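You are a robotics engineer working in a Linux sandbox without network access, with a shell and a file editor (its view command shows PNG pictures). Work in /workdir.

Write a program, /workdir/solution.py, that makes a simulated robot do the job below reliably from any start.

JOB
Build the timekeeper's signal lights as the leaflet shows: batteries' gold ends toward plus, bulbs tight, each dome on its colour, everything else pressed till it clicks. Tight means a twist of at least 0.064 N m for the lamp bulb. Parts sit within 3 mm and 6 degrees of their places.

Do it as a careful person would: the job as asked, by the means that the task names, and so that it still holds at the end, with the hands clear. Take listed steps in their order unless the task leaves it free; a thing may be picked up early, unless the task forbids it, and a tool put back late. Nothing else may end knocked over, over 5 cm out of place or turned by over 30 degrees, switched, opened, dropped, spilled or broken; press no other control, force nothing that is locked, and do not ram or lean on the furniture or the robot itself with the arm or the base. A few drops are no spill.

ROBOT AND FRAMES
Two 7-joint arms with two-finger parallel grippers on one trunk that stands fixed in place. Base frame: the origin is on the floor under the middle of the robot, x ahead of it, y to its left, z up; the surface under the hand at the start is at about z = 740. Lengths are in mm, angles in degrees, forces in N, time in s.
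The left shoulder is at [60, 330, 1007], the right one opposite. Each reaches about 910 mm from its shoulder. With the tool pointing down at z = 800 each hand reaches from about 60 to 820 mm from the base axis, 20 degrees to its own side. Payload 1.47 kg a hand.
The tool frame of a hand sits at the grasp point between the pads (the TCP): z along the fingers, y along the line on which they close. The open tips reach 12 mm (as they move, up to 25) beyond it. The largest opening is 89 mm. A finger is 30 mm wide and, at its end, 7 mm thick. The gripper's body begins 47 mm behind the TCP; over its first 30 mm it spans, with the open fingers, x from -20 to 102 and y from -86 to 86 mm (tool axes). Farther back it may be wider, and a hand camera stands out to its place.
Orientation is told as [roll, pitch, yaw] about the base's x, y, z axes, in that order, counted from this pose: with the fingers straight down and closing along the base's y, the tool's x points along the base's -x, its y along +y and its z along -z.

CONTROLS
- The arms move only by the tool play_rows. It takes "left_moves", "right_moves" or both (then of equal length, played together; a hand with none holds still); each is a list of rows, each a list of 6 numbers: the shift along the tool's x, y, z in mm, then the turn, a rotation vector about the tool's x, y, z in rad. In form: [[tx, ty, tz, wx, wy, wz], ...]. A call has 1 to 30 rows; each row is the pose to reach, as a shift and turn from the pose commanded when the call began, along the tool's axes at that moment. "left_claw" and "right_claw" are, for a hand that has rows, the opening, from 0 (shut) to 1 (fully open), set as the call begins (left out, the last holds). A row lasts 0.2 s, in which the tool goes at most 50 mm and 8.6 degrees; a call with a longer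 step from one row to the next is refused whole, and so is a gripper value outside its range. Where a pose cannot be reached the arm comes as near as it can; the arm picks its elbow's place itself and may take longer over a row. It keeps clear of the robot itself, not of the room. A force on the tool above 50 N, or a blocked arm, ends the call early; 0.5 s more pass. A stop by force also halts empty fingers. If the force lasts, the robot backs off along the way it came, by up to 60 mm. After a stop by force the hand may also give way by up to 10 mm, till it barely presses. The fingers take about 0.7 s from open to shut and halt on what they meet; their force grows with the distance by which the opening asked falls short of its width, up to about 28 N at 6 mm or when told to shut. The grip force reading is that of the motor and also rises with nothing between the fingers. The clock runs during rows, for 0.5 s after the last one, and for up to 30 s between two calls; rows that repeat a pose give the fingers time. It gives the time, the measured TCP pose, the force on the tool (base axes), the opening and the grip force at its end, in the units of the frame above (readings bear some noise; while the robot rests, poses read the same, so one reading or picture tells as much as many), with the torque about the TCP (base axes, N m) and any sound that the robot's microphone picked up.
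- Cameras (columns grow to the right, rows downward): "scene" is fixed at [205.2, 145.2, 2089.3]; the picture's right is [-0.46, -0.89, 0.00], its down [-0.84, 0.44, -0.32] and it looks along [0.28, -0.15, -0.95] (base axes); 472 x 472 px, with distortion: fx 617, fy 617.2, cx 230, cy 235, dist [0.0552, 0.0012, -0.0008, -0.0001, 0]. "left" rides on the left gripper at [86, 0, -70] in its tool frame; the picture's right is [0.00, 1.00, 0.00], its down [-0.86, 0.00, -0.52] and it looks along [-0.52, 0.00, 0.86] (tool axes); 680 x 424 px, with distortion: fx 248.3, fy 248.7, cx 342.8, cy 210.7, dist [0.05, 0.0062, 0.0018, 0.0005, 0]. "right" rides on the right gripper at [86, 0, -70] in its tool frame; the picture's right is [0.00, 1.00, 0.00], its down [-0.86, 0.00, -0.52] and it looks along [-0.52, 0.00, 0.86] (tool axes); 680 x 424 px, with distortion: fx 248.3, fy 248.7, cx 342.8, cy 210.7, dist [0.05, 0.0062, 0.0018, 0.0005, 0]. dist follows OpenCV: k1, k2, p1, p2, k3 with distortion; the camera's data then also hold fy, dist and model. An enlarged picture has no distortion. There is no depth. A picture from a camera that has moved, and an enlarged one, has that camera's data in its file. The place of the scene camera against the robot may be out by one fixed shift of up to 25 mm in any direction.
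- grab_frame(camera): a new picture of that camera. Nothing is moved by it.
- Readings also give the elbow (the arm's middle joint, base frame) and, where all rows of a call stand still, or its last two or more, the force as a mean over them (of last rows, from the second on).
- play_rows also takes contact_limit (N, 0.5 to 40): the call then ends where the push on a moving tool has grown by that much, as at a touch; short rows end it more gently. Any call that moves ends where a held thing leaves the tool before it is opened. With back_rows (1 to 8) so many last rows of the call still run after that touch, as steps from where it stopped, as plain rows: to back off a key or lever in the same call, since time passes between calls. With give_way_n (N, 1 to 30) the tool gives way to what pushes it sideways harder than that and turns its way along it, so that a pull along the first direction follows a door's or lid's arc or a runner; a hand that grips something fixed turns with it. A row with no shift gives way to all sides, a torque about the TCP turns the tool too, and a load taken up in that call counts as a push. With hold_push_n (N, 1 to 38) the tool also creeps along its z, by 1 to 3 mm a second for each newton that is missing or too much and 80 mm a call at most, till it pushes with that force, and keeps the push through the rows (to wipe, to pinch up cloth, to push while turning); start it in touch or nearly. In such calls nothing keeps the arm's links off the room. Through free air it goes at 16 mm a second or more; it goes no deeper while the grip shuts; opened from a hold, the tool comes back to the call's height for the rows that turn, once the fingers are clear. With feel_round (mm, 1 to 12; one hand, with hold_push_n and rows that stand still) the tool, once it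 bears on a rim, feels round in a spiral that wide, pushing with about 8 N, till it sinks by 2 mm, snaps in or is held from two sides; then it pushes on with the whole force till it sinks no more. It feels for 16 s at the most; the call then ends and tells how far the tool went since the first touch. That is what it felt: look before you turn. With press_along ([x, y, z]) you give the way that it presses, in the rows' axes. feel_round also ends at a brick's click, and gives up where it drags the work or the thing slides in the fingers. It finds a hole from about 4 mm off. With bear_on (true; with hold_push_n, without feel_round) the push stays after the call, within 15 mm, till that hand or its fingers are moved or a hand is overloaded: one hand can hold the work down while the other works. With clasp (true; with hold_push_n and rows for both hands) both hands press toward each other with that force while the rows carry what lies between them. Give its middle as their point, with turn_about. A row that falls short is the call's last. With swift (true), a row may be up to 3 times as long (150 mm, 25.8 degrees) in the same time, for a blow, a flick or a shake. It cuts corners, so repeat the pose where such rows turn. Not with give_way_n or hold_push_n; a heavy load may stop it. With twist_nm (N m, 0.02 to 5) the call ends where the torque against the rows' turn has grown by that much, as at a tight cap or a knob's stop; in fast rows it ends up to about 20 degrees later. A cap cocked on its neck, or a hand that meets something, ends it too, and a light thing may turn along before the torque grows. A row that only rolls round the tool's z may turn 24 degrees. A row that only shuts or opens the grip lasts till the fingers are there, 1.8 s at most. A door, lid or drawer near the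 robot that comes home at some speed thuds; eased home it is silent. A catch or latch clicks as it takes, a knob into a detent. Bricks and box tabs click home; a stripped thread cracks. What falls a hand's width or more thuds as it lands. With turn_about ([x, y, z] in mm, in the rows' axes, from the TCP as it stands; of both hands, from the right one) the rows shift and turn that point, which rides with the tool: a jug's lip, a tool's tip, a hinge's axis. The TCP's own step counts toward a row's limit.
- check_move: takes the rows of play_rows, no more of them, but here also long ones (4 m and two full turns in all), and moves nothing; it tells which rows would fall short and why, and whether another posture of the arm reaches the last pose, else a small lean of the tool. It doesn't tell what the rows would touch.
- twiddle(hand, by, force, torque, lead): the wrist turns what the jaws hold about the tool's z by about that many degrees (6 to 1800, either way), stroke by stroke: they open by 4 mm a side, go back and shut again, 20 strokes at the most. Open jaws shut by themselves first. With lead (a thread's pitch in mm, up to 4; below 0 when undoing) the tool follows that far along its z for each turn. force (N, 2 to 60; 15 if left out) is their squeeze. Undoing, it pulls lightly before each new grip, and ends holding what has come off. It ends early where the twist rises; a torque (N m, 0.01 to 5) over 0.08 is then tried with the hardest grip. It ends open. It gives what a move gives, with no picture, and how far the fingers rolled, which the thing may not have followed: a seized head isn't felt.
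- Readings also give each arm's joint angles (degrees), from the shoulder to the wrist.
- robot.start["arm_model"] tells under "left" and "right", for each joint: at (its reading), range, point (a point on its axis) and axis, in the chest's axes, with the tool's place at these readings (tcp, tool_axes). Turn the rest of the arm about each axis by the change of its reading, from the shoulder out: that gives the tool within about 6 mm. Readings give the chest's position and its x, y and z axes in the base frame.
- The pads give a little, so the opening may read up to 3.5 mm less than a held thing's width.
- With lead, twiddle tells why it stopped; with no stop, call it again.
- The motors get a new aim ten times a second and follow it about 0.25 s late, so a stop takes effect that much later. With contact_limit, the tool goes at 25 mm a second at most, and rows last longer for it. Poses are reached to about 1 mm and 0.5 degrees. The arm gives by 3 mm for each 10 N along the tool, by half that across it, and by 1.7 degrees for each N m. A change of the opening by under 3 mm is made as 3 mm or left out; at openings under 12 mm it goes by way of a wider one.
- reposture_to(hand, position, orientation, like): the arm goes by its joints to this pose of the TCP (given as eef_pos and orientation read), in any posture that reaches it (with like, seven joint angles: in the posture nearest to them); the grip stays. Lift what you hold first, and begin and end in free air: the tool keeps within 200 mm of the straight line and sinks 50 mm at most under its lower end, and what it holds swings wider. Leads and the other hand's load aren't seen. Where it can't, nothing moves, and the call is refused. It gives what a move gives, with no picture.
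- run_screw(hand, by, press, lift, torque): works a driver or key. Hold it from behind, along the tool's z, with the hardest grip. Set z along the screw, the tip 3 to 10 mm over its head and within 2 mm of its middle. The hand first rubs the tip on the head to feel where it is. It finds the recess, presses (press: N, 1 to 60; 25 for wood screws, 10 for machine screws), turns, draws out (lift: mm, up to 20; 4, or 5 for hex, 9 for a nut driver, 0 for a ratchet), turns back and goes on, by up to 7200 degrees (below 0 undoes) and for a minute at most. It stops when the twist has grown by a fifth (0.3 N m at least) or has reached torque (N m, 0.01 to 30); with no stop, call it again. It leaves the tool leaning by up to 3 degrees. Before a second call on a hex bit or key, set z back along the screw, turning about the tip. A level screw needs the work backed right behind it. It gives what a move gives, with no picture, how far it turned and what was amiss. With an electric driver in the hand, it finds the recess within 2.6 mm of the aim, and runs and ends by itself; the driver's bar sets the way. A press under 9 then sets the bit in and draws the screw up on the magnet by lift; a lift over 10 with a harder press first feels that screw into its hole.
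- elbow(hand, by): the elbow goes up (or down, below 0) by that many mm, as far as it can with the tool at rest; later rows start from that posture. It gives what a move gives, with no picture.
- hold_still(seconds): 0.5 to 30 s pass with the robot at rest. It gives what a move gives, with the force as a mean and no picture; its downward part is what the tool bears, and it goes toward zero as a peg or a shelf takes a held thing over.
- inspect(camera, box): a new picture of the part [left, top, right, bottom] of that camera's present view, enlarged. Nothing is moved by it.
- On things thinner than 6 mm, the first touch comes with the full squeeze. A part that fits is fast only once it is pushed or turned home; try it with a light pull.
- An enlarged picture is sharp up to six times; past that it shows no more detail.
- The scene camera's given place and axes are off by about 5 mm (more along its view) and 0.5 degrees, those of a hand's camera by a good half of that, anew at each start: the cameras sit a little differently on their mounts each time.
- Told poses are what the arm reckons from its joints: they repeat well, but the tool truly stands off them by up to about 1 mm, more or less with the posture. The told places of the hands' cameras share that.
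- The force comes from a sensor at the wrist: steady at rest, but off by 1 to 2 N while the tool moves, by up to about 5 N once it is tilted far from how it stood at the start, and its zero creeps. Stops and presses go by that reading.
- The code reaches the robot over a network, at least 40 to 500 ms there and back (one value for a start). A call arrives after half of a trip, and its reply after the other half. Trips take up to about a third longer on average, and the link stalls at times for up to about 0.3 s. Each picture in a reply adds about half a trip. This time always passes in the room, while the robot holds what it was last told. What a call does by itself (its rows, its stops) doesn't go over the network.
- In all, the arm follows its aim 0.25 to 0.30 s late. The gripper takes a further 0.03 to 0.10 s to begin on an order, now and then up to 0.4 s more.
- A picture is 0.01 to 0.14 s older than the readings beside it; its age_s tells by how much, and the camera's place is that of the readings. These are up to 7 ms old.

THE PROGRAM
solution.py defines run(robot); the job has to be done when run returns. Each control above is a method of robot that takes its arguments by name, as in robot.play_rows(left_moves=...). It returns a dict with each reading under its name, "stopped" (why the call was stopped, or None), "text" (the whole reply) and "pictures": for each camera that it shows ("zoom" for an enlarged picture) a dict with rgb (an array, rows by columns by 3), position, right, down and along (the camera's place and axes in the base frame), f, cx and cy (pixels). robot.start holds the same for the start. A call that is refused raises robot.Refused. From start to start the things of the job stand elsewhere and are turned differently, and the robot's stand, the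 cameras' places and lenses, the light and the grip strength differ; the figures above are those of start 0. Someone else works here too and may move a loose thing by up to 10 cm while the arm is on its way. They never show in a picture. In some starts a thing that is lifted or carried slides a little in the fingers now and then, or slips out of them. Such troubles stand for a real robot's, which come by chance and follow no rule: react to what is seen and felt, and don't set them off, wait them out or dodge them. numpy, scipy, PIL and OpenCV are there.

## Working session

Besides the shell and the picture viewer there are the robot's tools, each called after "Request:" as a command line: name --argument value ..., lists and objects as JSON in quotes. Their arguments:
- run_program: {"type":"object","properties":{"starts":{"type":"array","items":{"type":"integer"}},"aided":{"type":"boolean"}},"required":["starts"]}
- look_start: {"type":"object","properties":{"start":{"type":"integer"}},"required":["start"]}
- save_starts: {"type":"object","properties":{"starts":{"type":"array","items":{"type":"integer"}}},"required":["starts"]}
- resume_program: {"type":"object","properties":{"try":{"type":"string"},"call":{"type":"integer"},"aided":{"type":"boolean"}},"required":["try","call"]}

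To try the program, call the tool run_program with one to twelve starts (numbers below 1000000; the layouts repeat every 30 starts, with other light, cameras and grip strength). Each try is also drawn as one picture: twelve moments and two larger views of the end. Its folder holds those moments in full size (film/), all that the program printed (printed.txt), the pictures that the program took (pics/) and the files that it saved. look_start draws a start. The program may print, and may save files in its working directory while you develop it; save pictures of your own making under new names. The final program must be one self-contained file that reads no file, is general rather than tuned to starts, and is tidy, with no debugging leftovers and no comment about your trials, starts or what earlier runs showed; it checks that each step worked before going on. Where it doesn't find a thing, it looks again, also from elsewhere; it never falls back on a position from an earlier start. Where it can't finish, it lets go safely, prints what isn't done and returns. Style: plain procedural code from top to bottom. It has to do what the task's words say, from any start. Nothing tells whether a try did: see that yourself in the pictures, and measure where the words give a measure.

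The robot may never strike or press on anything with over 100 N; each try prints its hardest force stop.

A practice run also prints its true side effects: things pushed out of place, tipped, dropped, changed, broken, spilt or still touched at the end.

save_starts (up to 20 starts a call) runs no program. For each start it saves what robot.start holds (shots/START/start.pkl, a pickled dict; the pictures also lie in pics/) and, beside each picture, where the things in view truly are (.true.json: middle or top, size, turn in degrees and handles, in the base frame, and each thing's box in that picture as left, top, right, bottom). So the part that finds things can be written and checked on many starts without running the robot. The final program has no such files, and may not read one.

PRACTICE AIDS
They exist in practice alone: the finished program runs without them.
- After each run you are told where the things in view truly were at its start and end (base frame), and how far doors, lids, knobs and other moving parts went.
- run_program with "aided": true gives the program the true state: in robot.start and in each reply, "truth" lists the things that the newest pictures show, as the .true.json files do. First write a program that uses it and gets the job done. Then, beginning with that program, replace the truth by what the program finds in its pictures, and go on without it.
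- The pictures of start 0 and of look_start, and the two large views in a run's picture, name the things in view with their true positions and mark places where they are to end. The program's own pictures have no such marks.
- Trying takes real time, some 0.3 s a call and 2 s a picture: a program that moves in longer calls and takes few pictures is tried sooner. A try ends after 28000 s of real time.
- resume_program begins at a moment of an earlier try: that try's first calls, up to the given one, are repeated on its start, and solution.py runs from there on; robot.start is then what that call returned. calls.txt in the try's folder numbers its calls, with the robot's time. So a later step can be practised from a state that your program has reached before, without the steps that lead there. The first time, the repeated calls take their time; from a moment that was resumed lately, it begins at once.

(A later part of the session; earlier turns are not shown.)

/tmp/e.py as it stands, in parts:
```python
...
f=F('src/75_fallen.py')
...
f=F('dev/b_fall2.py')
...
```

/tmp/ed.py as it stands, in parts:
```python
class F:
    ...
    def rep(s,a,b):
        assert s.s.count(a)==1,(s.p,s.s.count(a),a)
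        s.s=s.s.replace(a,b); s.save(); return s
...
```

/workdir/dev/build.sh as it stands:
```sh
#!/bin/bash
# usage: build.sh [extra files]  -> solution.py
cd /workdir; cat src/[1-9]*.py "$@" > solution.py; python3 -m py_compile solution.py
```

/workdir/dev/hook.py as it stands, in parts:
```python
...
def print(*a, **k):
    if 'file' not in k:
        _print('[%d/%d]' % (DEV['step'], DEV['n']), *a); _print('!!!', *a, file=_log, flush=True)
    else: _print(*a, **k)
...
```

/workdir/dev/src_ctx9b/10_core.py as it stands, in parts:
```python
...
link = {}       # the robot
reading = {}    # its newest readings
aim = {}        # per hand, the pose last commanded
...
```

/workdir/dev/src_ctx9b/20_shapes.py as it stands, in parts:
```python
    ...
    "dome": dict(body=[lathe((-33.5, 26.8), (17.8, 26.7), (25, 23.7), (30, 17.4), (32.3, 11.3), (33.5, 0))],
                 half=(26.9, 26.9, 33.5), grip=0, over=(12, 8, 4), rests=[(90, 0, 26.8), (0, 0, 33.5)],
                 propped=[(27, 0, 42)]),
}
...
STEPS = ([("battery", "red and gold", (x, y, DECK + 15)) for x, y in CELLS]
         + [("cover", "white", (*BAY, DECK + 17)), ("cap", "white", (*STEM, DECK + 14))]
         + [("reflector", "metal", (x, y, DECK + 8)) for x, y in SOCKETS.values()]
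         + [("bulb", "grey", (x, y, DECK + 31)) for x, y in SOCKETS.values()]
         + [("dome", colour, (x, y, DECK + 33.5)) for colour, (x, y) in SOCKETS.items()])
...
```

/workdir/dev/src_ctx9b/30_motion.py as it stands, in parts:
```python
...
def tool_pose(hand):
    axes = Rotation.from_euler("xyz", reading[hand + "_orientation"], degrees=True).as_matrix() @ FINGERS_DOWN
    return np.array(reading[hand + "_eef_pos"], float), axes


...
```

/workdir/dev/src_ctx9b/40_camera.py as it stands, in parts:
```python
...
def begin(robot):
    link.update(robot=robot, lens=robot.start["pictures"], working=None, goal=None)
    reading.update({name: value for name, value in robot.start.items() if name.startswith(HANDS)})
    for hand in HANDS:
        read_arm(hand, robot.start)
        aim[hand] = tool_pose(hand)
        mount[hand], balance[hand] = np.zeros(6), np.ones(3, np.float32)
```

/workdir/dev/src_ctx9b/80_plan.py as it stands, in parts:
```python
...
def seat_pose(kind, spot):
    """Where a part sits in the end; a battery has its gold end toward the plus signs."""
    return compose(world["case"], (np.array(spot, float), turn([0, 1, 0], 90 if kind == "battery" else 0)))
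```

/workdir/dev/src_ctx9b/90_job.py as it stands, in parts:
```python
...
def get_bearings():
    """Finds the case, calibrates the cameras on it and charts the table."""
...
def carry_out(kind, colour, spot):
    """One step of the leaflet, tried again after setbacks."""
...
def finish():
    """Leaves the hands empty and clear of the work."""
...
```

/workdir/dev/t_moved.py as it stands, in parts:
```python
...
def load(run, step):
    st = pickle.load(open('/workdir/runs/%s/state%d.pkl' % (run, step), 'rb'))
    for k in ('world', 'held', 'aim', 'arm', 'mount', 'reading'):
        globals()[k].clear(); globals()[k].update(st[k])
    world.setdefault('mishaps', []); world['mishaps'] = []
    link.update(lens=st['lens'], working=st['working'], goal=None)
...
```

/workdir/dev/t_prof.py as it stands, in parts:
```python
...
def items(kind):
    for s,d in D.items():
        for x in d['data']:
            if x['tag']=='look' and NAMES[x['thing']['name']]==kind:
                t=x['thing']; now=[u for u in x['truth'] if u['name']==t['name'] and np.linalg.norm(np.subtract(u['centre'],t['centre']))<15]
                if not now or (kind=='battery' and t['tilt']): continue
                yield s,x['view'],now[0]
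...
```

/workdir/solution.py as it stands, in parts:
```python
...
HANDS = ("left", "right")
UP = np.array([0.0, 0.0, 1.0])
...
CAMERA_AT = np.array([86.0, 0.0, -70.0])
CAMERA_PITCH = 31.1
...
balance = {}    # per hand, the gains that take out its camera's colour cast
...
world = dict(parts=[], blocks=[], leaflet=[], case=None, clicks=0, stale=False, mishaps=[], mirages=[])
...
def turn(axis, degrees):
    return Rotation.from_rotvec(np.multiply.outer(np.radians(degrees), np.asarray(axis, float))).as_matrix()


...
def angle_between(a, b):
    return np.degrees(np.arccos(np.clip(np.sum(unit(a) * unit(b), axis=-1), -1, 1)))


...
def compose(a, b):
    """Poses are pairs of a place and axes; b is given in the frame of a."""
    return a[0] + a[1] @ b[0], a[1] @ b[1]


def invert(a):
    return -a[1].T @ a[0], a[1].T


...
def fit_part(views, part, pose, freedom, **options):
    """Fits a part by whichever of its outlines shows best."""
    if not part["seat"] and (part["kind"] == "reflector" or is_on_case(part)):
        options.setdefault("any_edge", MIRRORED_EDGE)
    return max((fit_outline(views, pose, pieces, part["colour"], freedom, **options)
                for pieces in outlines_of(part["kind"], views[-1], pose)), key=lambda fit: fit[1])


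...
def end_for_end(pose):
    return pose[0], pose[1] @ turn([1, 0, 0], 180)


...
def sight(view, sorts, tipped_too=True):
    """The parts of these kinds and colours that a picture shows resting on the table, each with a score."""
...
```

```bash
cd /workdir; ls runs/044_start2037/pics | tail -100 | grep png | tr '\n' ' '; cat dev/hook.py; ls dev
```

```text
372_zoom.png 379_zoom.png 385_zoom.png 395_zoom.png 396_zoom.png 398_zoom.png 399_zoom.png 406_zoom.png 407_zoom.png 419_zoom.png 425_zoom.png 435_zoom.png 438_zoom.png 440_zoom.png 444_zoom.png 446_zoom.png 448_zoom.png 450_zoom.png 452_zoom.png 456_zoom.png 459_zoom.png 462_zoom.png 466_zoom.png 469_zoom.png 472_zoom.png 475_zoom.png 490_zoom.png 495_zoom.png 498_zoom.png 500_zoom.png 503_zoom.png 506_zoom.png 509_zoom.png 512_zoom.png 514_zoom.png 525_zoom.png 530_zoom.png 533_zoom.png 536_zoom.png 543_zoom.png 544_zoom.png 546_zoom.png 547_zoom.png 554_zoom.png 555_zoom.png 557_zoom.png 558_zoom.png 573_zoom.png 575_zoom.png 579_zoom.png 

# ======================= dev hook (not part of the final program)
import pickle, time, os, sys, copy, traceback
np.set_printoptions(precision=1, suppress=True, linewidth=200)
DEV = dict(n=0, truth=[], t0=time.time(), shots=[], step=0, clock=0)
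_log = open('log.txt', 'w')
def LOG(*a):
    print(*a, file=_log, flush=True)
NAMES = {'battery': 'battery', 'cover': 'cover', 'cap': 'cap', 'reflector': 'reflector', 'bulb': 'bulb', 'dome': 'dome'}
def _true(part, pose):
    c = [t for t in DEV['truth'] if t['name'].split()[-1] == part['kind']]
    if not c: return None
    return min(c, key=lambda t: np.linalg.norm(pose[0] - t['centre']))
def _cmp(part, pose):
    t = _true(part, pose)
    return '' if t is None else 'est-true %s tilt %s' % (pose[0] - t['centre'], t.get('tilt'))
_call = call
def call(control, **a):
    who = [f.name for f in traceback.extract_stack()[:-1] if f.name[0] != '_' and f.name not in ('call', 'play', 'move', 'wrapped', 'run', 'carry_out', 'glide', 'reposture')][-2:]
    try:
        r = _call(control, **a)
    except link['robot'].Refused as e:
        LOG('  #%d+ %s REFUSED %s' % (DEV['n'], control, str(e)[:150]), a if control == 'reposture_to' else ''); raise
    DEV['n'] += 1
    if r.get('truth') is not None and r.get('pictures'): DEV['truth'] = r['truth']
    DEV['clock'] = r.get('clock', DEV['clock'])
    if control != 'inspect':
        h = a.get('hand') or ('left' if 'left_moves' in a else 'right')
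        extra = [l[:110] for l in r['text'].split('\n') if l.startswith(('heard', 'stopped', 'the ', 'fingers', 'strokes')) or 'reach' in l]
        opts = {k: v for k, v in a.items() if k in ('hold_push_n', 'contact_limit', 'feel_round')}
        if 'twist_nm' in a or 'holds_twist' in who: opts['T'] = reading[h + '_ft_torque']
        LOG('  #%d %.0fs %s %s %s %s F%s op %.1f %s %s J%s' % (DEV['n'], DEV['clock'], '/'.join(who), control[:4], h[0], np.array(reading[h + '_eef_pos']), np.array(reading[h + '_ft_force']), reading[h + '_opening'], opts or '', extra or '', ','.join('%d' % x for x in reading[h + '_joint angles'])))
        if 'thud' in r['text'] or 'crack' in r['text'] or 'passed its limit' in r['text']: print('  [%d] %s %s' % (DEV['n'], who[-1], extra))
    return r
def _bare(v):
    return dict({k: v[k] for k in ('hand', 'told', 'tool', 'opening', 'f', 'centre', 'pose')}, png=cv2.imencode('.png', v['rgb'])[1])
_enl = enlarged
def enlarged(hand, box):
    v = _enl(hand, box)
    who = [f.name for f in traceback.extract_stack()[:-1] if f.name not in ('wrapped', 'picture_of', 'part_picture')]
    pickle.dump(dict(view=_bare(v), who=who[-1], by=who[-2], n=DEV['n'], truth=DEV['truth'], held=held, parts=world['parts'], case=world['case'], part=DEV.get('part'), step=DEV['step']), open('v%04d.pkl' % DEV['n'], 'wb'))
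    return v
def _wrap(name, before=None, after=None):
    f = globals()[name]
    def wrapped(*a, **k):
        b = before(*a, **k) if before else None
        r = f(*a, **k)
        if after: after(r, b, *a, **k)
        return r
    globals()[name] = wrapped
def _fit_after(r, b, views, part, pose, freedom, **k):
    LOG('    fit %s %s d%s rot %.1f edge %.2f seen %.2f %s' % (traceback.extract_stack()[-3].name, part['kind'], (r[0][0] - pose[0]) @ k.get('axes', np.eye(3)), angle_between(r[0][1][:, 2], pose[1][:, 2]), r[1], r[2], _cmp(part, r[0])))
_wrap('fit_part', None, _fit_after)
def _case_after(r, b, views):
    t = [t for t in DEV['truth'] if t['name'] == 'signal case']
    LOG('    case ok=%s d%s dyaw %.2f' % (r, (world['case'][0] - b[0])[:2], heading_of(b[1].T @ world['case'][1][:, 0])), (world['case'][0] - t[0]['centre'])[:2] if t else '')
_wrap('update_case', lambda views: world['case'], _case_after)
def _plan_after(r, b, part, seat, relays=None):
    if relays is not None: LOG('  PLAN', part['kind'], part['pose'][0], 'cost %.0f' % r['cost'], r['hand'], 'to_seat', r['to_seat'], 'lean %.0f/%.0f' % (angle_between(r['take'][1][:, 2], -UP), angle_between(r['give'][1][:, 2], -UP)), r['goal'][0])
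_wrap('plan_transfer', None, _plan_after)
_wrap('height_over', None, lambda r, b, hand, goal: LOG('    height over %.1f' % r))
_wrap('locate', lambda part: DEV.update(part=part))
_wrap('locate_on_case', lambda part: DEV.update(part=part))
_wrap('find_fallen', None, lambda r, b, views, kind, colour: LOG('  FALLEN %s %.2f at %s tilt %.0f %s' % (kind, r[0], place(invert(world['case']), r[1][0]), angle_between(r[1][1][:, 2], UP), _cmp(dict(kind=kind), r[1]))))
_wrap('pluck', None, lambda r, b, part: print('pluck', part['kind'], r))
_wrap('drag_clear', lambda part: print('drag', part['kind']))
_wrap('check_in_seat', lambda hand, part: DEV.update(part=part))
_wrap('chart_table', None, lambda r, b, views: LOG('  CHART', [(p['kind'][:3], p['pose'][0][:2].round().tolist(), round(float(p['score']), 2)) for p in world['parts'] if not p['seat']]))
_wrap('calibrate', None, lambda r, b, views: LOG('  CAL', len(views), mount, {h: str(np.round(g * 100)) for h, g in balance.items()}))
def _step_before(kind, colour, spot):
    DEV['step'] = STEPS.index((kind, colour, spot))
    LOG('STEP', DEV['step'], kind, colour, 'call', DEV['n'], 'real %.0f' % (time.time() - DEV['t0']))
    pickle.dump(dict(world=world, held=held, aim=aim, arm=arm, mount=mount, balance=balance, reading=reading, working=link['working'], n=DEV['n'], lens={h: {k: link['lens'][h][k] for k in ('f', 'cx', 'cy', 'rgb')} for h in HANDS}), open('state%d.pkl' % DEV['step'], 'wb'))
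_wrap('carry_out', _step_before)
_print = print
def print(*a, **k):
    if 'file' not in k:
        _print('[%d/%d]' % (DEV['step'], DEV['n']), *a); _print('!!!', *a, file=_log, flush=True)
    else: _print(*a, **k)
_run = run
def run(robot):
    if 'RESUME' in globals():
        st = pickle.load(open('/workdir/runs/%s/state%d.pkl' % RESUME[:2], 'rb'))
        for k in ('world', 'held', 'aim', 'arm', 'mount', 'reading', 'balance'): globals()[k].update(st.get(k) or {h: np.ones(3, np.float32) for h in HANDS if k == 'balance'})
        link.update(robot=robot, lens=st['lens'], working=st['working'], goal=None); DEV['n'] = st['n']
        for step in STEPS[RESUME[1]:RESUME[2]]: carry_out(*step)
    else: _run(robot)
    print('end clock %.0f real %.0f' % (DEV['clock'], time.time() - DEV['t0']))
b_chart.py
b_fall2.py
b_fallen.py
b_hand.py
b_loc.py
b_plan.py
b_rev.py
b_take.py
base.py
build.sh
cal.pkl
col.py
collect.py
drawlay.py
drops.py
ds.py
ed.py
geo1.py
geo2.py
geo3.py
hook.py
kin0.py
lay.py
m_hand.py
mont.py
odd_ds.py
off.py
off0.py
src_ctx3
src_ctx4
src_ctx5
src_ctx6
src_ctx6b
src_ctx7
src_ctx8
src_ctx8b
src_ctx9
src_ctx9b
st.py
t1.py
t_cal.py
t_cams.py
t_find.py
t_hand.py
t_ik.py
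t_moved.py
t_plan.py
t_prof.py
t_rings.py
t_route.py
t_sight.py
vv.py
x_bulb.py
x_case.py
x_drop.py
x_multi.py
x_rests.py
x_tight.py
```

```bash
cd /workdir; cat dev/mont.py; cat dev/x_rests.py; cat dev/x_drop.py; cat dev/base.py; cat dev/b_rev.py; cat dev/vv.py; cat dev/ed.py; cat dev/odd_ds.py | head -60; cat runs/044_start2037/pics/446_zoom.json
```

```text
import sys
from PIL import Image, ImageDraw
import os
cols=int(sys.argv[1]); F=sys.argv[2:]
I=[Image.open(f).convert('RGB') for f in F]
w=max(i.size[0] for i in I); h=max(i.size[1] for i in I)
W=Image.new('RGB',(w*cols,h*((len(I)+cols-1)//cols)))
for s,i in enumerate(I):
    ImageDraw.Draw(i).text((3,3),os.path.basename(F[s]),fill=(255,255,0))
    W.paste(i,((s%cols)*w,(s//cols)*h))
W.save('/tmp/m.png')

RESTS = {'reflector': [(90, 20.5), (180, 8), (90, 20.5), (0, 8)], 'cap': [(90, 15.9), (180, 9.7), (90, 15.9), (0, 9.7)], 'cover': [(90, 61.3), (180, 16.4), (90, 61.3), (0, 16.4)]}
def shoot(part):
    views = []
    h = heading_of(part['pose'][1][:, 2]) if abs(part['pose'][1][2, 2]) < 0.9 else 0
    for dist, headings, slants in ((380, range(0, 360, 30), (0, 12)), (200, (h - 20, h, h + 20), (24, 36)), (200, (h + 160, h + 180, h + 200), (24, 36)), (200, range(0, 360, 30), (0,))):
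        try: hand = go_to_view(part['pose'][0], [link['working']], dist, headings, slants, part)
        except Setback as e: print(e); continue
        views.append(picture_of(hand, part['pose'][0], 55 + max(KINDS[part['kind']]['half'])) if dist < 300 else enlarged(hand, [124, 0, 560, 272]))
    t = _true(part, part['pose'])
    print(part['kind'], 'believed', part['pose'][0], 'tilt %.0f' % angle_between(part['pose'][1][:, 2], UP), 'true', t['centre'], t['tilt'], t['yaw'], 'h %.0f' % h)
    part['pose'] = np.r_[t['centre'][:2], part['pose'][0][2]], part['pose'][1]
    return views[-1]
def run(robot):
    global fit_part
    begin(robot)
    get_bearings()
    real_fit = fit_part
    for kind, colour in (('reflector', 'metal'), ('cap', 'white'), ('cover', 'white')):
        try:
            fit_part = real_fit
            part = min(loose_parts(kind, colour), key=lambda p: np.linalg.norm(p['pose'][0] - [520, 0, 0]))
            top = locate(part)
            fit_part = lambda views, part, pose, freedom, **k: (pose, 1, 1)
            for rest in RESTS[kind]:
                takes, best = grip_options(part, part['pose'], 0.3), dict(cost=np.inf)
                for spot in free_spots(part):
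                    for heading in range(0, 360, 45):
                        goal = resting(spot, heading, rest)
                        plan = best_transfer(takes, grip_options(part, goal, 0.3))
                        if plan['cost'] < best['cost']: best = dict(plan, goal=goal)
                print(kind, rest, 'cost', best['cost'], *([] if 'goal' not in best else [angle_between(best[k][1][:, 2], -UP) for k in ('take', 'give')]))
                if 'goal' not in best: break
                take(part, best, top)
                lay_down(best['hand'], best['goal'], best['give'][1])
                top = shoot(part)
        except Setback as e:
            print('SETBACK', e); recover()

# drop injection: every part is let go once, 50 to 115 mm over where it lay
def inject(probability, seed):
    rng, done = np.random.default_rng(seed), set()
    def after(r, b, part, plan):
        if DEV['step'] in done: return
        done.add(DEV['step'])
        if rng.random() > probability: return
        hand = plan['hand']; more = rng.choice([8, 15, 40, 65])
        move(hand, raised(aim[hand], more), step=12, rest=0)
        play(hand, [raised(aim[hand], 3 * k) for k in range(1, 5)], width_of(part) + 6)
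        play(hand, [aim[hand]] * 3, 0)
        print('INJECTED drop of', part['kind'], 'from', 50 + more, 'at', part['pose'][0])
        check_grip(hand)
    _wrap('take', None, after)
import math, time, pickle
import numpy as np
import cv2
from scipy.spatial.transform import Rotation as Rot
DOWN = np.diag([-1.0, 1.0, -1.0])
EZ=np.array([0,0,1.0])
def rpy(r,p,y): return Rot.from_euler('xyz',[r,p,y],degrees=True).as_matrix()@DOWN
def rotm(axis,deg): return Rot.from_rotvec(np.array(axis,float)*math.radians(deg)).as_matrix()
S={}; CMD={}; ARM={}; G={}
def note(r):
    for k,v in r.items():
        if k.startswith(('left_','right_')) or k in('clock','truth'): S[k]=v
    return r
def pose(h):
    return np.array(S[h+'_eef_pos'],float), rpy(*S[h+'_orientation'])
def init(robot):
    G['robot']=robot
    note(robot.start)
    st=pickle.load(open('/workdir/shots/0/start.pkl','rb')) if 'arm_model' not in robot.start else robot.start
    for h in('left','right'):
        CMD[h]=pose(h)
        m=st['arm_model'][h]
        P=np.array(m['point'],float); A=np.array(m['axis'],float); A/=np.linalg.norm(A,axis=1)[:,None]
        tcp=np.array(m['tcp'],float); T=np.array(m['tool_axes'],float).T
        for j in range(7):
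            R=rotm(A[j],-m['at'][j])
            P[j+1:]=(P[j+1:]-P[j])@R.T+P[j]; A[j+1:]=A[j+1:]@R.T
            tcp=R@(tcp-P[j])+P[j]; T=R@T
        c=np.array(st['chest position'])
        ARM[h]=dict(P=P+c,A=A,tcp=tcp+c,T=T,lim=np.array(m['range']))
def fk(h,q):
    m=ARM[h]; Rs=Rot.from_rotvec(m['A']*np.radians(q)[:,None]).as_matrix()
    R=np.eye(3); t=np.zeros(3); P=np.zeros((7,3)); A=np.zeros((7,3))
    for j in range(7):
        P[j]=R@m['P'][j]+t; A[j]=R@m['A'][j]
        R=R@Rs[j]; t=P[j]-R@m['P'][j]
    return R@m['tcp']+t,R@m['T'],P,A
def ik(h,p,R,q,iters=60):
    q=np.array(q,float); lim=ARM[h]['lim']; lo=lim[:,0]+4; hi=lim[:,1]-4; lo[3]=26
    mid=np.array([0,20,0,90,0,60,0.]); w=np.array([.3,.3,1,0,1,.3,.3])
    for i in range(iters):
        t,T,P,A=fk(h,q)
        e=np.r_[(p-t)/300,Rot.from_matrix(R@T.T).as_rotvec()]
        J=np.r_[np.cross(A,t-P).T/300,A.T]
        Ji=J.T@np.linalg.inv(J@J.T+1e-3*np.eye(6))
        dq=Ji@e
        if i<iters-12: dq+=(np.eye(7)-Ji@J)@(np.radians(mid-q)*w)*0.3
        dq*=min(1,0.4/max(1e-9,np.abs(dq).max()))
        q=np.clip(q+np.degrees(dq),lo,hi)
    return q,np.linalg.norm(e)*300
def solve(h,p,R):
    best=None
    for q7 in(-120,0,120):
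        sh=ARM[h]['P'][0]; a=math.degrees(math.atan2(p[1]-sh[1],p[0]-sh[0]))*ARM[h]['A'][0][2]
        q,e=ik(h,np.array(p,float),R,[a,20,0,90,0,60,q7])
        c=e*100+np.abs(q[[2,4]]).sum()+abs(q[6])*0.3
        if best is None or c<best[0]: best=(c,q,e)
    return best[1],best[2]
def show(tag,h,r,t):
    extra=[l for l in r['text'].split('\n') if not l.startswith(('left_','right_','chest','clock')) and 'joints allow' not in l and 'stops so far' not in l]
    print(tag,h,'->',S[h+'_eef_pos'],S[h+'_orientation'],'F',S[h+'_ft_force'],S[h+'_ft_torque'],'op',S[h+'_opening'],S[h+'_finger_force'],[e[:90] for e in extra],'t',S['clock'],round(time.time()-t,1))
def go(h,p,R,claw=None,step=45,turn=8,hold=0,**kw):
    p0,R0=CMD[h]; p=np.array(p,float)
    d=R0.T@(p-p0); w=Rot.from_matrix(R0.T@R).as_rotvec()
    n=max(1,math.ceil(np.linalg.norm(d)/step),math.ceil(np.degrees(np.linalg.norm(w))/turn))
    rows=[list(map(float,np.r_[d,w]*(i+1)/n)) for i in range(n)]
    rows+= [rows[-1]]*hold
    a={h+'_moves':rows[:30]}
    if claw is not None: a[h+'_claw']=claw
    t=time.time()
    r=note(G['robot'].play_rows(**a,**kw))
    CMD[h]=(p,R)
    if r['stopped'] or 'out of reach' in r['text']: CMD[h]=pose(h)
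    show('go %s'%np.round(p,1),h,r,t)
    return r
def repo(h,p,R):
    q,e=solve(h,p,R); t=time.time()
    o=Rot.from_matrix(R@DOWN).as_euler('xyz',degrees=True)
    print('ik',np.round(q),round(e,2))
    try:
        r=note(G['robot'].reposture_to(hand=h,position=list(map(float,p)),orientation=list(map(float,o)),like=list(map(float,q))))
    except G['robot'].Refused as x:
        print('refused',x); return None
    CMD[h]=(np.array(p,float),R)
    show('repo %s'%np.round(p,1),h,r,t)
    return r
def thing(name,i=0):
    return [t for t in S['truth'] if t['name']==name][i]
def project(c,X):
    d=np.array(X,float)-c['position']
    x=d@c['right']/(d@c['along']); y=d@c['down']/(d@c['along'])
    if 'dist' in c:
        k1,k2,p1,p2,k3=c['dist']; r2=x*x+y*y; g=1+k1*r2+k2*r2*r2
        x,y=x*g+2*p1*x*y+p2*(r2+2*x*x),y*g+p1*(r2+2*y*y)+2*p2*x*y
    return np.stack([c['f']*x+c['cx'],c.get('fy',c['f'])*y+c['cy']],-1)
def campose(h):
    p,R=pose(h)
    return dict(position=p+R@[86,0,-70],right=R@[0,1,0],down=R@[-.856,0,-.516],along=R@[-.516,0,.856],f=248.3,cx=342.8,cy=210.7,dist=[.05,.0062,0,0,0])
def zoom(h,X,rad):
    c=campose(h); u=project(c,X); s=c['f']*rad/((np.array(X)-c['position'])@c['along'])
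    b=[int(max(0,u[0]-s*1.6)),int(max(0,u[1]-s)),int(min(680,u[0]+s*1.6)),int(min(424,u[1]+s))]
    return G['robot'].inspect(camera=h,box=b)['pictures']['zoom']
def grab(h): return G['robot'].grab_frame(camera=h)['pictures'][h]
def tilted(yaw,tilt):
    # camera side toward heading yaw, raised by tilt
    return rotm(EZ,yaw)@rotm([0,1,0],-tilt)@rpy(0,0,180)
def view(h,X,yaw,tilt,dist,up=10):
    R=tilted(yaw,tilt); a=math.radians(31.1-up)
    d=R@[-math.sin(a),0,math.cos(a)]
    p=np.array(X,float)-d*dist-R@[86,0,-70]
    return p,R
def visit(h,p,R):
    c=CMD[h]
    go(h,[c[0][0],c[0][1],max(c[0][2],930)],c[1])
    repo(h,[p[0],p[1],max(930,p[2])],R)
    go(h,p,R,hold=1)
def ext(w): return 12+math.sqrt(55**2-(35.465-(88.7-w)/2)**2)-42.04
CASE=dict(p=np.array([582.5,-53.4,0]),yaw=-90.7)
def incase(x,y,z): return CASE['p']+rotm(EZ,CASE['yaw'])@[x,y,z]
def hd(deg): return np.array([math.cos(math.radians(deg)),math.sin(math.radians(deg)),0])
def near(name,p):
    L=[t for t in S['truth'] if t['name']==name]
    return min(L,key=lambda t:np.linalg.norm(np.array(t['centre'])[:2]-np.array(p)[:2]))
def tell(name,p):
    grab('scene'); note(G['robot'].hold_still(seconds=0.5))
    t=near(name,p); print('   TRUTH',name,t['centre'],t['yaw'],t['tilt'],'case',thing('signal case')['centre'],thing('signal case')['yaw'])
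def pick(h,p,R,w,claw=0):
    p=np.array(p,float)
    visit(h,p-R[:,2]*60,R)
    go(h,p-R[:,2]*60,R,claw=min(1,(w+20)/88.7))
    go(h,p,R,step=20,hold=1)
    go(h,p,R,claw=claw,hold=3)
    go(h,p+[0,0,100],R)
def push(h,f,n=8,**kw):
    t=time.time()
    r=note(G['robot'].play_rows(**{h+'_moves':[[0]*6]*n},hold_push_n=f,**kw))
    CMD[h]=pose(h); show('push %s'%f,h,r,t); return r
def let(h,w,up=80):
    p,R=pose(h); CMD[h]=(p,R)
    go(h,p,R,claw=min(1,(w+12)/88.7),hold=2)
    go(h,p-R[:,2]*up,R)
__name__='x'
exec(open('/workdir/dev/vv.py').read())
rows=[]
for pat in sys.argv[1:]:
  for f in sorted(glob.glob('/workdir/runs/%s/v*.pkl'%pat)):
    d=pickle.load(open(f,'rb')); r=f.split('/')[-2]
    if not d['part'] or d['who'] not in('take','look_in_hand','shoot','locate') or d['part']['kind'] in('bulb','dome'): continue
    v=loadv(r,d['n'])['view']; part=d['part']; kind=part['kind']
    p=compose(v['tool'],d['held'][v['hand']][1]) if d['held'] else part['pose']
    c=[t for t in d['truth'] if t['name'].split()[-1]==kind]
    if c:
        t=min(c,key=lambda t:np.linalg.norm(p[0]-t['centre']))
        if np.linalg.norm(p[0]-t['centre'])>15: continue
        if kind!='battery' and t['tilt']>150 and p[1][2,2]>0: p=end_for_end(p)
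        if kind=='cap' and r=='018_start6' and 0: pass
        if d['who']=='shoot': p=(np.array(t['centre'],float),p[1])
    if kind=='cap' and r=='018_start6' and d['n']>140 and p[1][2,2]>0: p=end_for_end(p)
    if d['held']: p,sc=fit_in_hand(v,part,compose(invert(v['tool']),p))
    else: p,sc,_=fit_part([v],part,p,(3,3,.3,.3,.3,5))
    tw=facing(v,p); hs=hollow_shows(v,kind,p if tw<0 else end_for_end(p)) if kind!='battery' else 0
    rows.append((r[2:].replace('_start','/'),d['n'],d['who'][:6],kind,tw,sc,hs,is_reversed(v,kind,p),is_reversed(v,kind,end_for_end(p))))
for kind in('battery','cap','reflector','cover'):
    R=[r for r in rows if r[3]==kind]
    print(kind,len(R),'false alarms',sum(r[7] for r in R),'caught',sum(r[8] for r in R))
    if kind!='battery':
        for sg in(1,-1):
            a=[r[6] for r in R if r[4]*sg>.35 and (kind!='reflector' or abs(r[4])<.975)]
            if a: print('   facing',sg,len(a),np.nanpercentile(a,[0,10,50,90,100]))
for r in rows:
    if r[7] or r[5]<0.6 or (not r[8] and .35<abs(r[4])<.975): print('%s:%d %s %s tw %.2f fit %.2f hollow %.2f %s %s'%r)
exec(open('/workdir/dev/off0.py').read())
_BAL={}
def set_balance(run):
    if run not in _BAL:
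        balance.update({h:np.ones(3,np.float32) for h in HANDS}); V=[]
        for f in sorted(glob.glob('/workdir/runs/%s/v*.pkl'%run))[:6]:
            v=pickle.load(open(f,'rb'))['view']; v['rgb']=cv2.imdecode(v['png'],1); V.append(v)
        if len({v['hand'] for v in V})==2 and not os.environ.get('NOBAL'): balance_colours(V)
        _BAL[run]=dict(balance)
    balance.update(_BAL[run])
import os
def loadv(run,n):
    set_balance(run)
    d=pickle.load(open('/workdir/runs/%s/v%04d.pkl'%(run,n),'rb')); v=d['view']
    v['rgb']=cv2.imdecode(v['png'],1); return d
def label(im,t):
    im=np.ascontiguousarray(im); cv2.putText(im,t,(3,14),0,0.5,(255,255,0),1); return im
def montage(ims,cols,path='/tmp/m.png',w=None):
    if w: ims=[cv2.resize(i,(w,int(w*ims[0].shape[0]/ims[0].shape[1])),interpolation=cv2.INTER_AREA) for i in ims]
    ims=list(ims)
    while len(ims)%cols: ims.append(ims[0]*0)
    cv2.imwrite(path,np.vstack([np.hstack(ims[i:i+cols]) for i in range(0,len(ims),cols)])[...,::-1])
if __name__=='__main__':
    ims=[]
    for a in sys.argv[3:]:
        r,n=a.split(':'); 
        if '_' not in r: r=sys.argv[1]+'_start'+r
        d=loadv(r,int(n)); ims.append(label(cv2.resize(d['view']['rgb'],(453,283),interpolation=cv2.INTER_AREA),a+' '+d['who']+'/'+d['by']))
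    montage(ims,int(sys.argv[2]))
class F:
    def __init__(s,p): s.p='/workdir/'+p; s.s=open(s.p).read()
    def rep(s,a,b):
        assert s.s.count(a)==1,(s.p,s.s.count(a),a)
        s.s=s.s.replace(a,b); s.save(); return s
    def cut(s,a,b,new):
        assert s.s.count(a)==1,(s.p,s.s.count(a),a)
        i=s.s.index(a); j=s.s.index(b,i+1) if b else len(s.s); s.s=s.s[:i]+new+s.s[j:]; s.save(); return s
    def save(s): open(s.p,'w').write(s.s)
import glob,pickle,numpy as np,collections
out=[]
for f in sorted(glob.glob('/workdir/runs/0[12][0-9]_start*/v*.pkl')):
    try: d=pickle.load(open(f,'rb'))
    except Exception: continue
    if 'who' not in d or not d.get('truth'): continue
    for t in d['truth']:
        k=t['name'].split()[-1]
        if k in('reflector','cover','cap') and t.get('tilt',0)>8 and t['centre'][2]<805 and not d['held']:
            out.append((f.split('/')[3],d['n'],d['who'],k,t['centre'],t['tilt'],t['yaw'],(d.get('part') or {}).get('kind')))
pickle.dump(out,open('/tmp/odd.pkl','wb'))
c=collections.Counter((o[0],o[3],round(o[5]/10)*10,int(o[4][2]),'survey' if o[2]=='survey' else 'close') for o in out if o[2]=='survey' or o[7]==o[3])
for k in sorted(c): print(k,c[k])
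{"position": [587.9, 230.9, 1160.4], "right": [0.0017, -1.0, 0.0036], "down": [-0.9659, -0.0008, 0.2591], "along": [-0.2591, -0.0038, -0.9659], "f": 397.0, "cx": 341.4, "cy": 325.9, "age_s": 0.025}
```

```bash
cd /workdir; python - <<'E'
import cv2, numpy as np
ns=[396,398,399,406,407,419,425,435,438,440,444,446,448,450,452,456,459,462,466,469,472,475,490,495,498,500,503,506,509,512,514,525,530,533,536,543,544,546,547,573,575,579]
ims=[]
for n in ns:
    im=cv2.imread('runs/044_start2037/pics/%d_zoom.png'%n); im=cv2.resize(im,(266,166),interpolation=cv2.INTER_AREA)
    cv2.putText(im,str(n),(3,16),0,0.55,(0,255,255),2); ims.append(im)
cv2.imwrite('m2037.png',np.vstack([np.hstack(ims[i:i+6]) for i in range(0,42,6)]))
E
```

```text
(no output)
```

View /workdir/m2037.png

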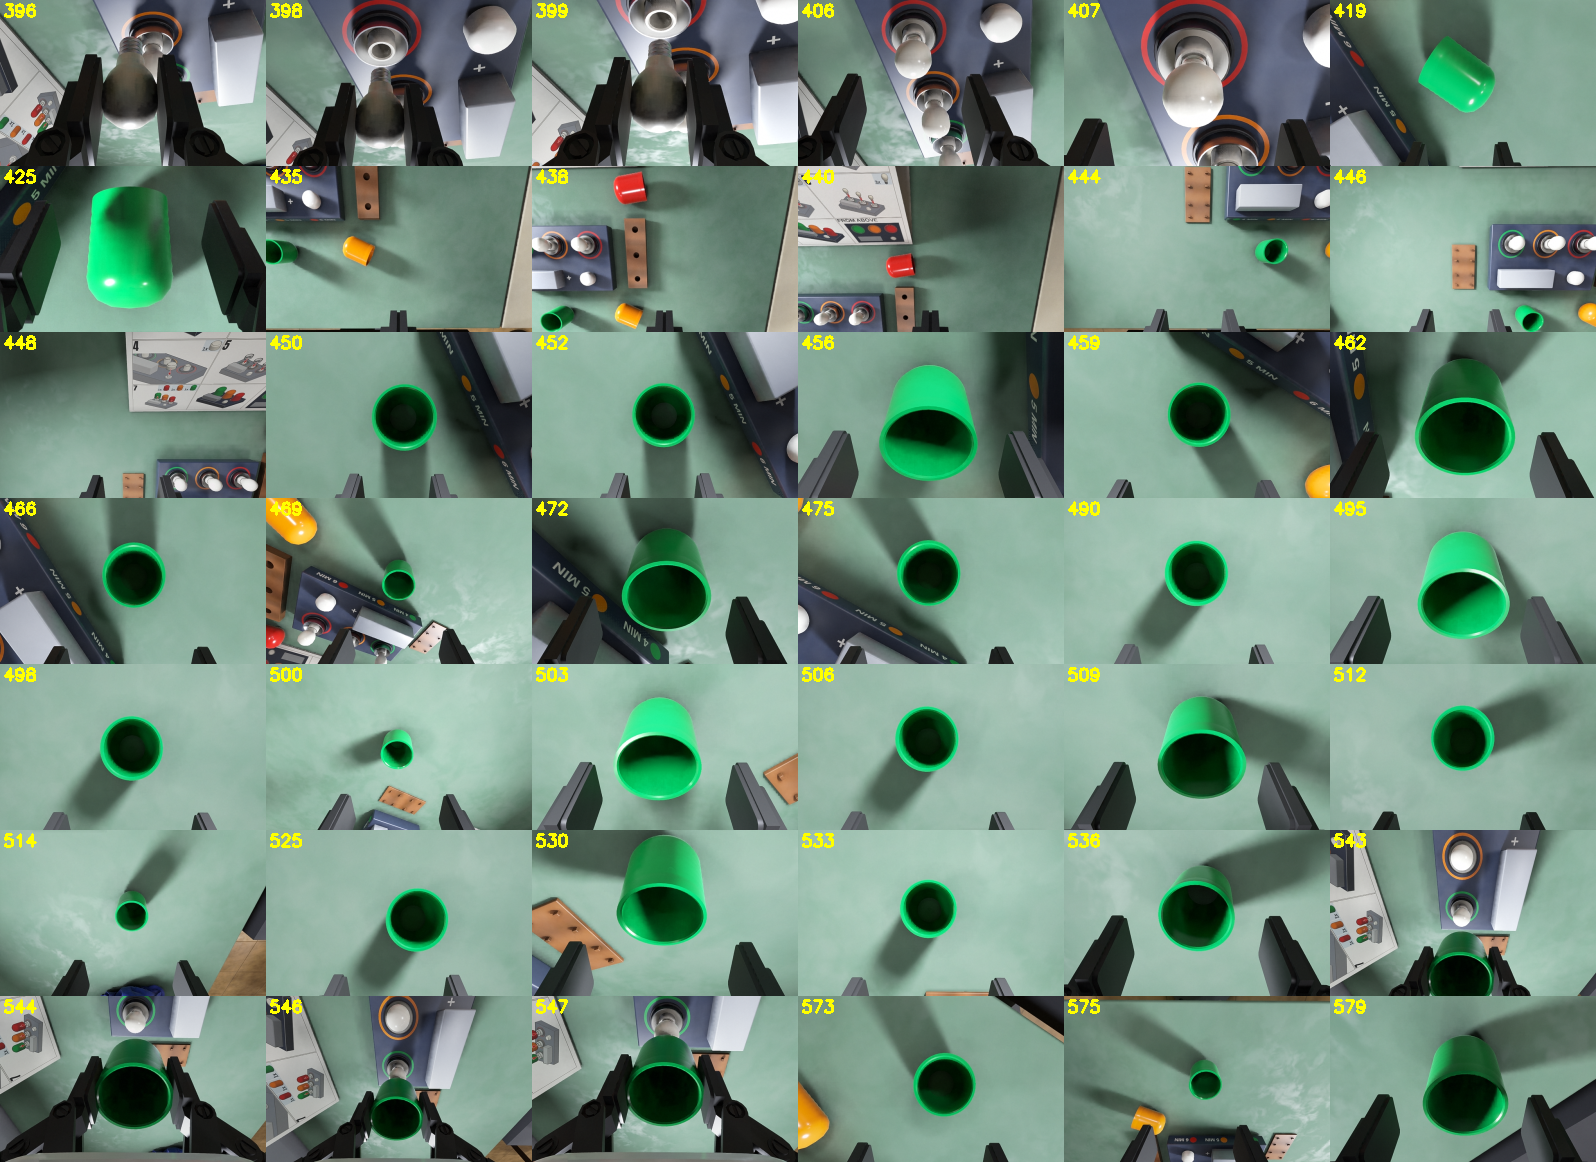

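```bash
cd /workdir; cp -r src dev/src_ctx10a; cp solution.py dev/solution_044.py; cat dev/off0.py; python - <<'E'
exec(open('/workdir/dev/ed.py').read())
F('src/20_shapes.py').rep('''over=(12, 8, 4), rests=[(90, 0, 26.8), (0, 0, 33.5)],
                 propped=[(27, 0, 42)]),''','''over=(12, 8, 4),
                 rests=[(90, 0, 26.8), (0, 0, 33.5), (180, 0, 33.5)], propped=[(27, 0, 42)]),''')
E
cat > dev/t_inv.py <<'E'
__name__='x'
exec(open('/workdir/dev/vv.py').read())
import json
pitch=math.radians(CAMERA_PITCH)
CAX=np.array([[0, 1, 0], [-math.cos(pitch), 0, -math.sin(pitch)], [-math.sin(pitch), 0, math.cos(pitch)]]).T
def pic(run,n,opening=74,hand='left'):
    j=json.load(open('/workdir/runs/%s/pics/%03d_zoom.json'%(run,n)))
    rgb=cv2.imread('/workdir/runs/%s/pics/%03d_zoom.png'%(run,n))[...,::-1].copy()
    told=np.array(j['position']),np.array([j[k] for k in('right','down','along')]).T
    tool=compose(told,invert((CAMERA_AT,CAX)))
    return dict(hand=hand,rgb=rgb,told=told,pose=told,tool=tool,opening=opening,f=j['f'],centre=np.array([j['cx'],j['cy']]))
balance.update({h:np.ones(3,np.float32) for h in HANDS})
world['case']=np.array([572.,33,0]),turn(UP,-90); world['parts']=[]; world['blocks']=[]; world['leaflet']=[]
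for n in [419,425,435,438,444,446,450,452,456,459,462,466,469,472,475,490,495,498,500,503,506,509,512,514,525,530,533,536,573,575,579]:
    v=pic('044_start2037',n); f=sight(v,[('dome','green')])
    if not f: print(n,'none'); continue
    p=f[0]['pose']; part=dict(kind='dome',colour='green',seat=None,pose=p)
    a=fit_part([v],part,p,(3,3,.3,.3,.3,4))[1]; b=fit_part([v],part,end_for_end(p),(3,3,.3,.3,.3,4))[1]
    print(n,'%.2f'%f[0]['score'],p[0].round(),'tilt %.0f'%angle_between(p[1][:,2],UP),'fit %.2f reversed %.2f'%(a,b))
E
python dev/t_inv.py
```

```text
import glob,pickle,time,sys
sys.path.insert(0,'/workdir/dev')
for _f in sorted(glob.glob('/workdir/src/[1-9]*.py')): pass
_src=''.join(open(f).read() for f in sorted(glob.glob('/workdir/src/[1-9]*.py')))
open('/tmp/_sol.py','w').write(_src)
exec(compile(_src,'/tmp/_sol.py','exec'))
from ds import *
np.set_printoptions(precision=2,suppress=True,linewidth=190)
NAMES={'thick battery':'battery','battery cover':'cover','button cap':'cap','lamp reflector':'reflector','lamp bulb':'bulb','green dome':'dome','amber dome':'dome','red dome':'dome'}
def true_pose(t):
    k=NAMES[t['name']]; c=np.array(t['centre'],float); y=t['yaw']
    if k=='battery': R=turn(UP,y)@turn([0,1,0],90-t['tilt'])
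    elif k in('bulb','dome') and t['tilt']>0: R=turn(UP,y)@turn([0,1,0],-t['tilt'])
    else: R=turn(UP,y)
    return c,R
def true_case(T):
    c=[t for t in T if t['name']=='signal case'][0]
    return (np.array(c['centre'][:2]+[0.]),turn(UP,c['yaw']))
def calibrated(s):
    d=load(s); case,m=pickle.load(open('/workdir/dev/cal.pkl','rb'))[s]
    for x in d['data']: x['view']=corrected(x['view'],m[x['view']['hand']])
    world['case']=case; mount.update(m)
    return d
COL={'thick battery':'red and gold','battery cover':'white','button cap':'white','lamp reflector':'grey','lamp bulb':'grey','green dome':'green','amber dome':'amber','red dome':'red'}
def draw(v,pose,pieces,colour,reach=1.5,up=1,crop=None,base=None):
    im=cv2.resize(v['rgb'] if base is None else base,None,fx=up,fy=up,interpolation=cv2.INTER_LINEAR).copy()
    pts,n,e,w,sc=find_edges(v,pose,pieces,colour,reach)
    U=lambda p:tuple(int(x) for x in np.round((p+.5)*up-.5))
    for p,q,k in zip(project(v,place(pose,pts)),e,w):
        cv2.circle(im,U(q),1,(255,255,0) if k>.5 else(255,0,255),-1); cv2.circle(im,U(p),0,(0,0,255),-1)
    if crop:
        c=np.array(U(project(v,pose[0]))); h=crop*up//2; im=np.pad(im,((h,h),(h,h),(0,0)))
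        c=np.clip(c,0,[im.shape[1]-2*h,im.shape[0]-2*h]); im=im[c[1]:c[1]+2*h,c[0]:c[0]+2*h]
    return im
419 0.98 [411.  41. 767.] tilt 90 fit 1.00 reversed 0.53
425 0.75 [413.  42. 767.] tilt 90 fit 0.79 reversed 0.46
435 0.44 [420.  55. 773.] tilt 180 fit 0.81 reversed 0.79
438 0.75 [417.  63. 774.] tilt 0 fit 0.89 reversed 0.79
444 0.75 [422.  58. 774.] tilt 180 fit 0.86 reversed 0.66
446 0.38 [412.  47. 767.] tilt 90 fit 0.85 reversed 0.73
450 0.84 [420.  59. 774.] tilt 180 fit 1.00 reversed 0.44
452 0.87 [419.  59. 774.] tilt 180 fit 1.00 reversed 0.51
456 0.89 [419.  59. 774.] tilt 180 fit 1.00 reversed 0.28
459 0.85 [421.  59. 774.] tilt 180 fit 1.00 reversed 0.52
462 0.88 [422.  54. 773.] tilt 180 fit 1.00 reversed 0.36
466 0.83 [420.  53. 774.] tilt 180 fit 1.00 reversed 0.44
469 0.81 [420.  54. 774.] tilt 180 fit 0.93 reversed 0.78
472 0.82 [421.  54. 774.] tilt 180 fit 0.94 reversed 0.31
475 0.87 [419.  54. 774.] tilt 180 fit 1.00 reversed 0.42
490 0.85 [448. 376. 774.] tilt 180 fit 1.00 reversed 0.41
495 0.86 [451. 376. 774.] tilt 180 fit 0.97 reversed 0.35
498 0.84 [448. 376. 774.] tilt 180 fit 1.00 reversed 0.38
500 0.87 [447. 374. 774.] tilt 180 fit 0.99 reversed 0.65
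503 0.87 [450. 376. 773.] tilt 180 fit 0.98 reversed 0.34
506 0.86 [448. 375. 774.] tilt 180 fit 1.00 reversed 0.42
509 0.89 [452. 375. 773.] tilt 180 fit 1.00 reversed 0.29
512 0.87 [452. 373. 774.] tilt 180 fit 1.00 reversed 0.39
514 0.83 [451. 372. 773.] tilt 180 fit 0.96 reversed 0.77
525 0.85 [492. 372. 774.] tilt 180 fit 1.00 reversed 0.37
530 0.87 [491. 369. 773.] tilt 180 fit 0.99 reversed 0.35
533 0.74 [492. 372. 774.] tilt 180 fit 0.89 reversed 0.51
536 0.88 [496. 370. 774.] tilt 180 fit 1.00 reversed 0.42
573 0.88 [309.  -7. 774.] tilt 180 fit 1.00 reversed 0.34
575 0.88 [308.  -7. 773.] tilt 180 fit 1.00 reversed 0.70
579 0.87 [313.  -5. 773.] tilt 180 fit 0.98 reversed 0.25
```

Request:
save_starts --starts '[2037]'

```text
shots/2037: start.pkl, pics/000_scene.true.json, pics/000_right.true.json, pics/000_left.true.json
```

```bash
cd /workdir; cat > dev/x_res2037.py <<'E'

import types
def run(robot):
    st = pickle.load(open('/workdir/shots/2037/start.pkl', 'rb'))
    begin(types.SimpleNamespace(start=st)); link['robot'] = robot
    reading.update({k: v for k, v in robot.start.items() if k.startswith(HANDS)})
    for h in HANDS: aim[h] = tool_pose(h)
    world['case'] = (np.array([572., 33, 0]), turn(UP, -90))
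    world['parts'] = [dict(kind=k, colour=c, seat=s, pose=seat_pose(k, s), presses=0, score=1) for k, c, s in STEPS[:10]]
    get_bearings()
    for step in STEPS[10:]: carry_out(*step)
    finish()
E
dev/build.sh dev/hook.py dev/x_res2037.py
```

```text
(no output)
```

Request:
resume_program --try "044_start2037" --call 385 --aided true

```text
start 2037: the program ran to its end; ended at 1224 s after 169 calls; force stops 0; side effects: none; picture: runs/046_start2037/film.png
truly, at the start (base frame, mm): signal case middle [573.0, 33.0, 769.0], turned -90.0 degrees; lamp reflector middle [507.0, -258.0, 748.0], turned 144.0 degrees; lamp reflector middle [788.0, -247.0, 748.0], turned 58.0 degrees; lamp reflector middle [636.0, -269.0, 748.0], turned 129.0 degrees; thick battery middle [554.0, 332.0, 753.0], turned -102.0 degrees; thick battery middle [703.0, 117.0, 753.0], turned -139.0 degrees; battery cover middle [754.0, 337.0, 756.0], turned -133.0 degrees; lamp bulb middle [618.0, -348.0, 752.0], turned 152.0 degrees; lamp bulb middle [417.0, -229.0, 752.0], turned 26.0 degrees; lamp bulb middle [719.0, -9.0, 752.0], turned 132.0 degrees; green dome middle [411.0, 43.0, 767.0], turned -64.0 degrees; amber dome middle [424.0, -128.0, 767.0], turned -115.0 degrees; red dome middle [726.0, -152.0, 767.0], turned -81.0 degrees; button cap middle [357.0, 185.0, 750.0], turned -67.0 degrees; bulb holder middle [583.0, -157.0, 750.0], turned -90.0 degrees; battery rest middle [548.0, 228.0, 745.0], turned -90.0 degrees
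truly, at the end (base frame, mm): signal case middle [572.0, 33.0, 769.0], turned -90.0 degrees; lamp reflector middle [606.0, 115.0, 786.0], turned -124.0 degrees; lamp reflector middle [607.0, -49.0, 786.0], turned 74.0 degrees; lamp reflector middle [606.0, 33.0, 786.0], turned -126.0 degrees; thick battery middle [528.0, 55.0, 793.0], turned -90.0 degrees; thick battery middle [528.0, 110.0, 793.0], turned -90.0 degrees; battery cover middle [528.0, 83.0, 795.0], turned 90.0 degrees; lamp bulb middle [606.0, 115.0, 809.0], turned -126.0 degrees; lamp bulb middle [606.0, 33.0, 809.0], turned -111.0 degrees; lamp bulb middle [607.0, -49.0, 809.0], turned -105.0 degrees; green dome middle [606.0, 115.0, 812.0], turned -69.0 degrees; amber dome middle [606.0, 33.0, 812.0], turned -101.0 degrees; red dome middle [607.0, -49.0, 812.0], turned -134.0 degrees; button cap middle [529.0, -42.0, 792.0], turned -43.0 degrees; blue club t-shirt middle [438.0, 734.0, 781.0], its own corners (two of the hem, then the upper outer ends) [[302.0, 778.0, 742.0], [438.0, 752.0, 741.0], [352.0, 657.0, 743.0], [368.0, 813.0, 741.0]], the middle of its top edge [578.0, 725.0, 749.0], 13% lying open
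```

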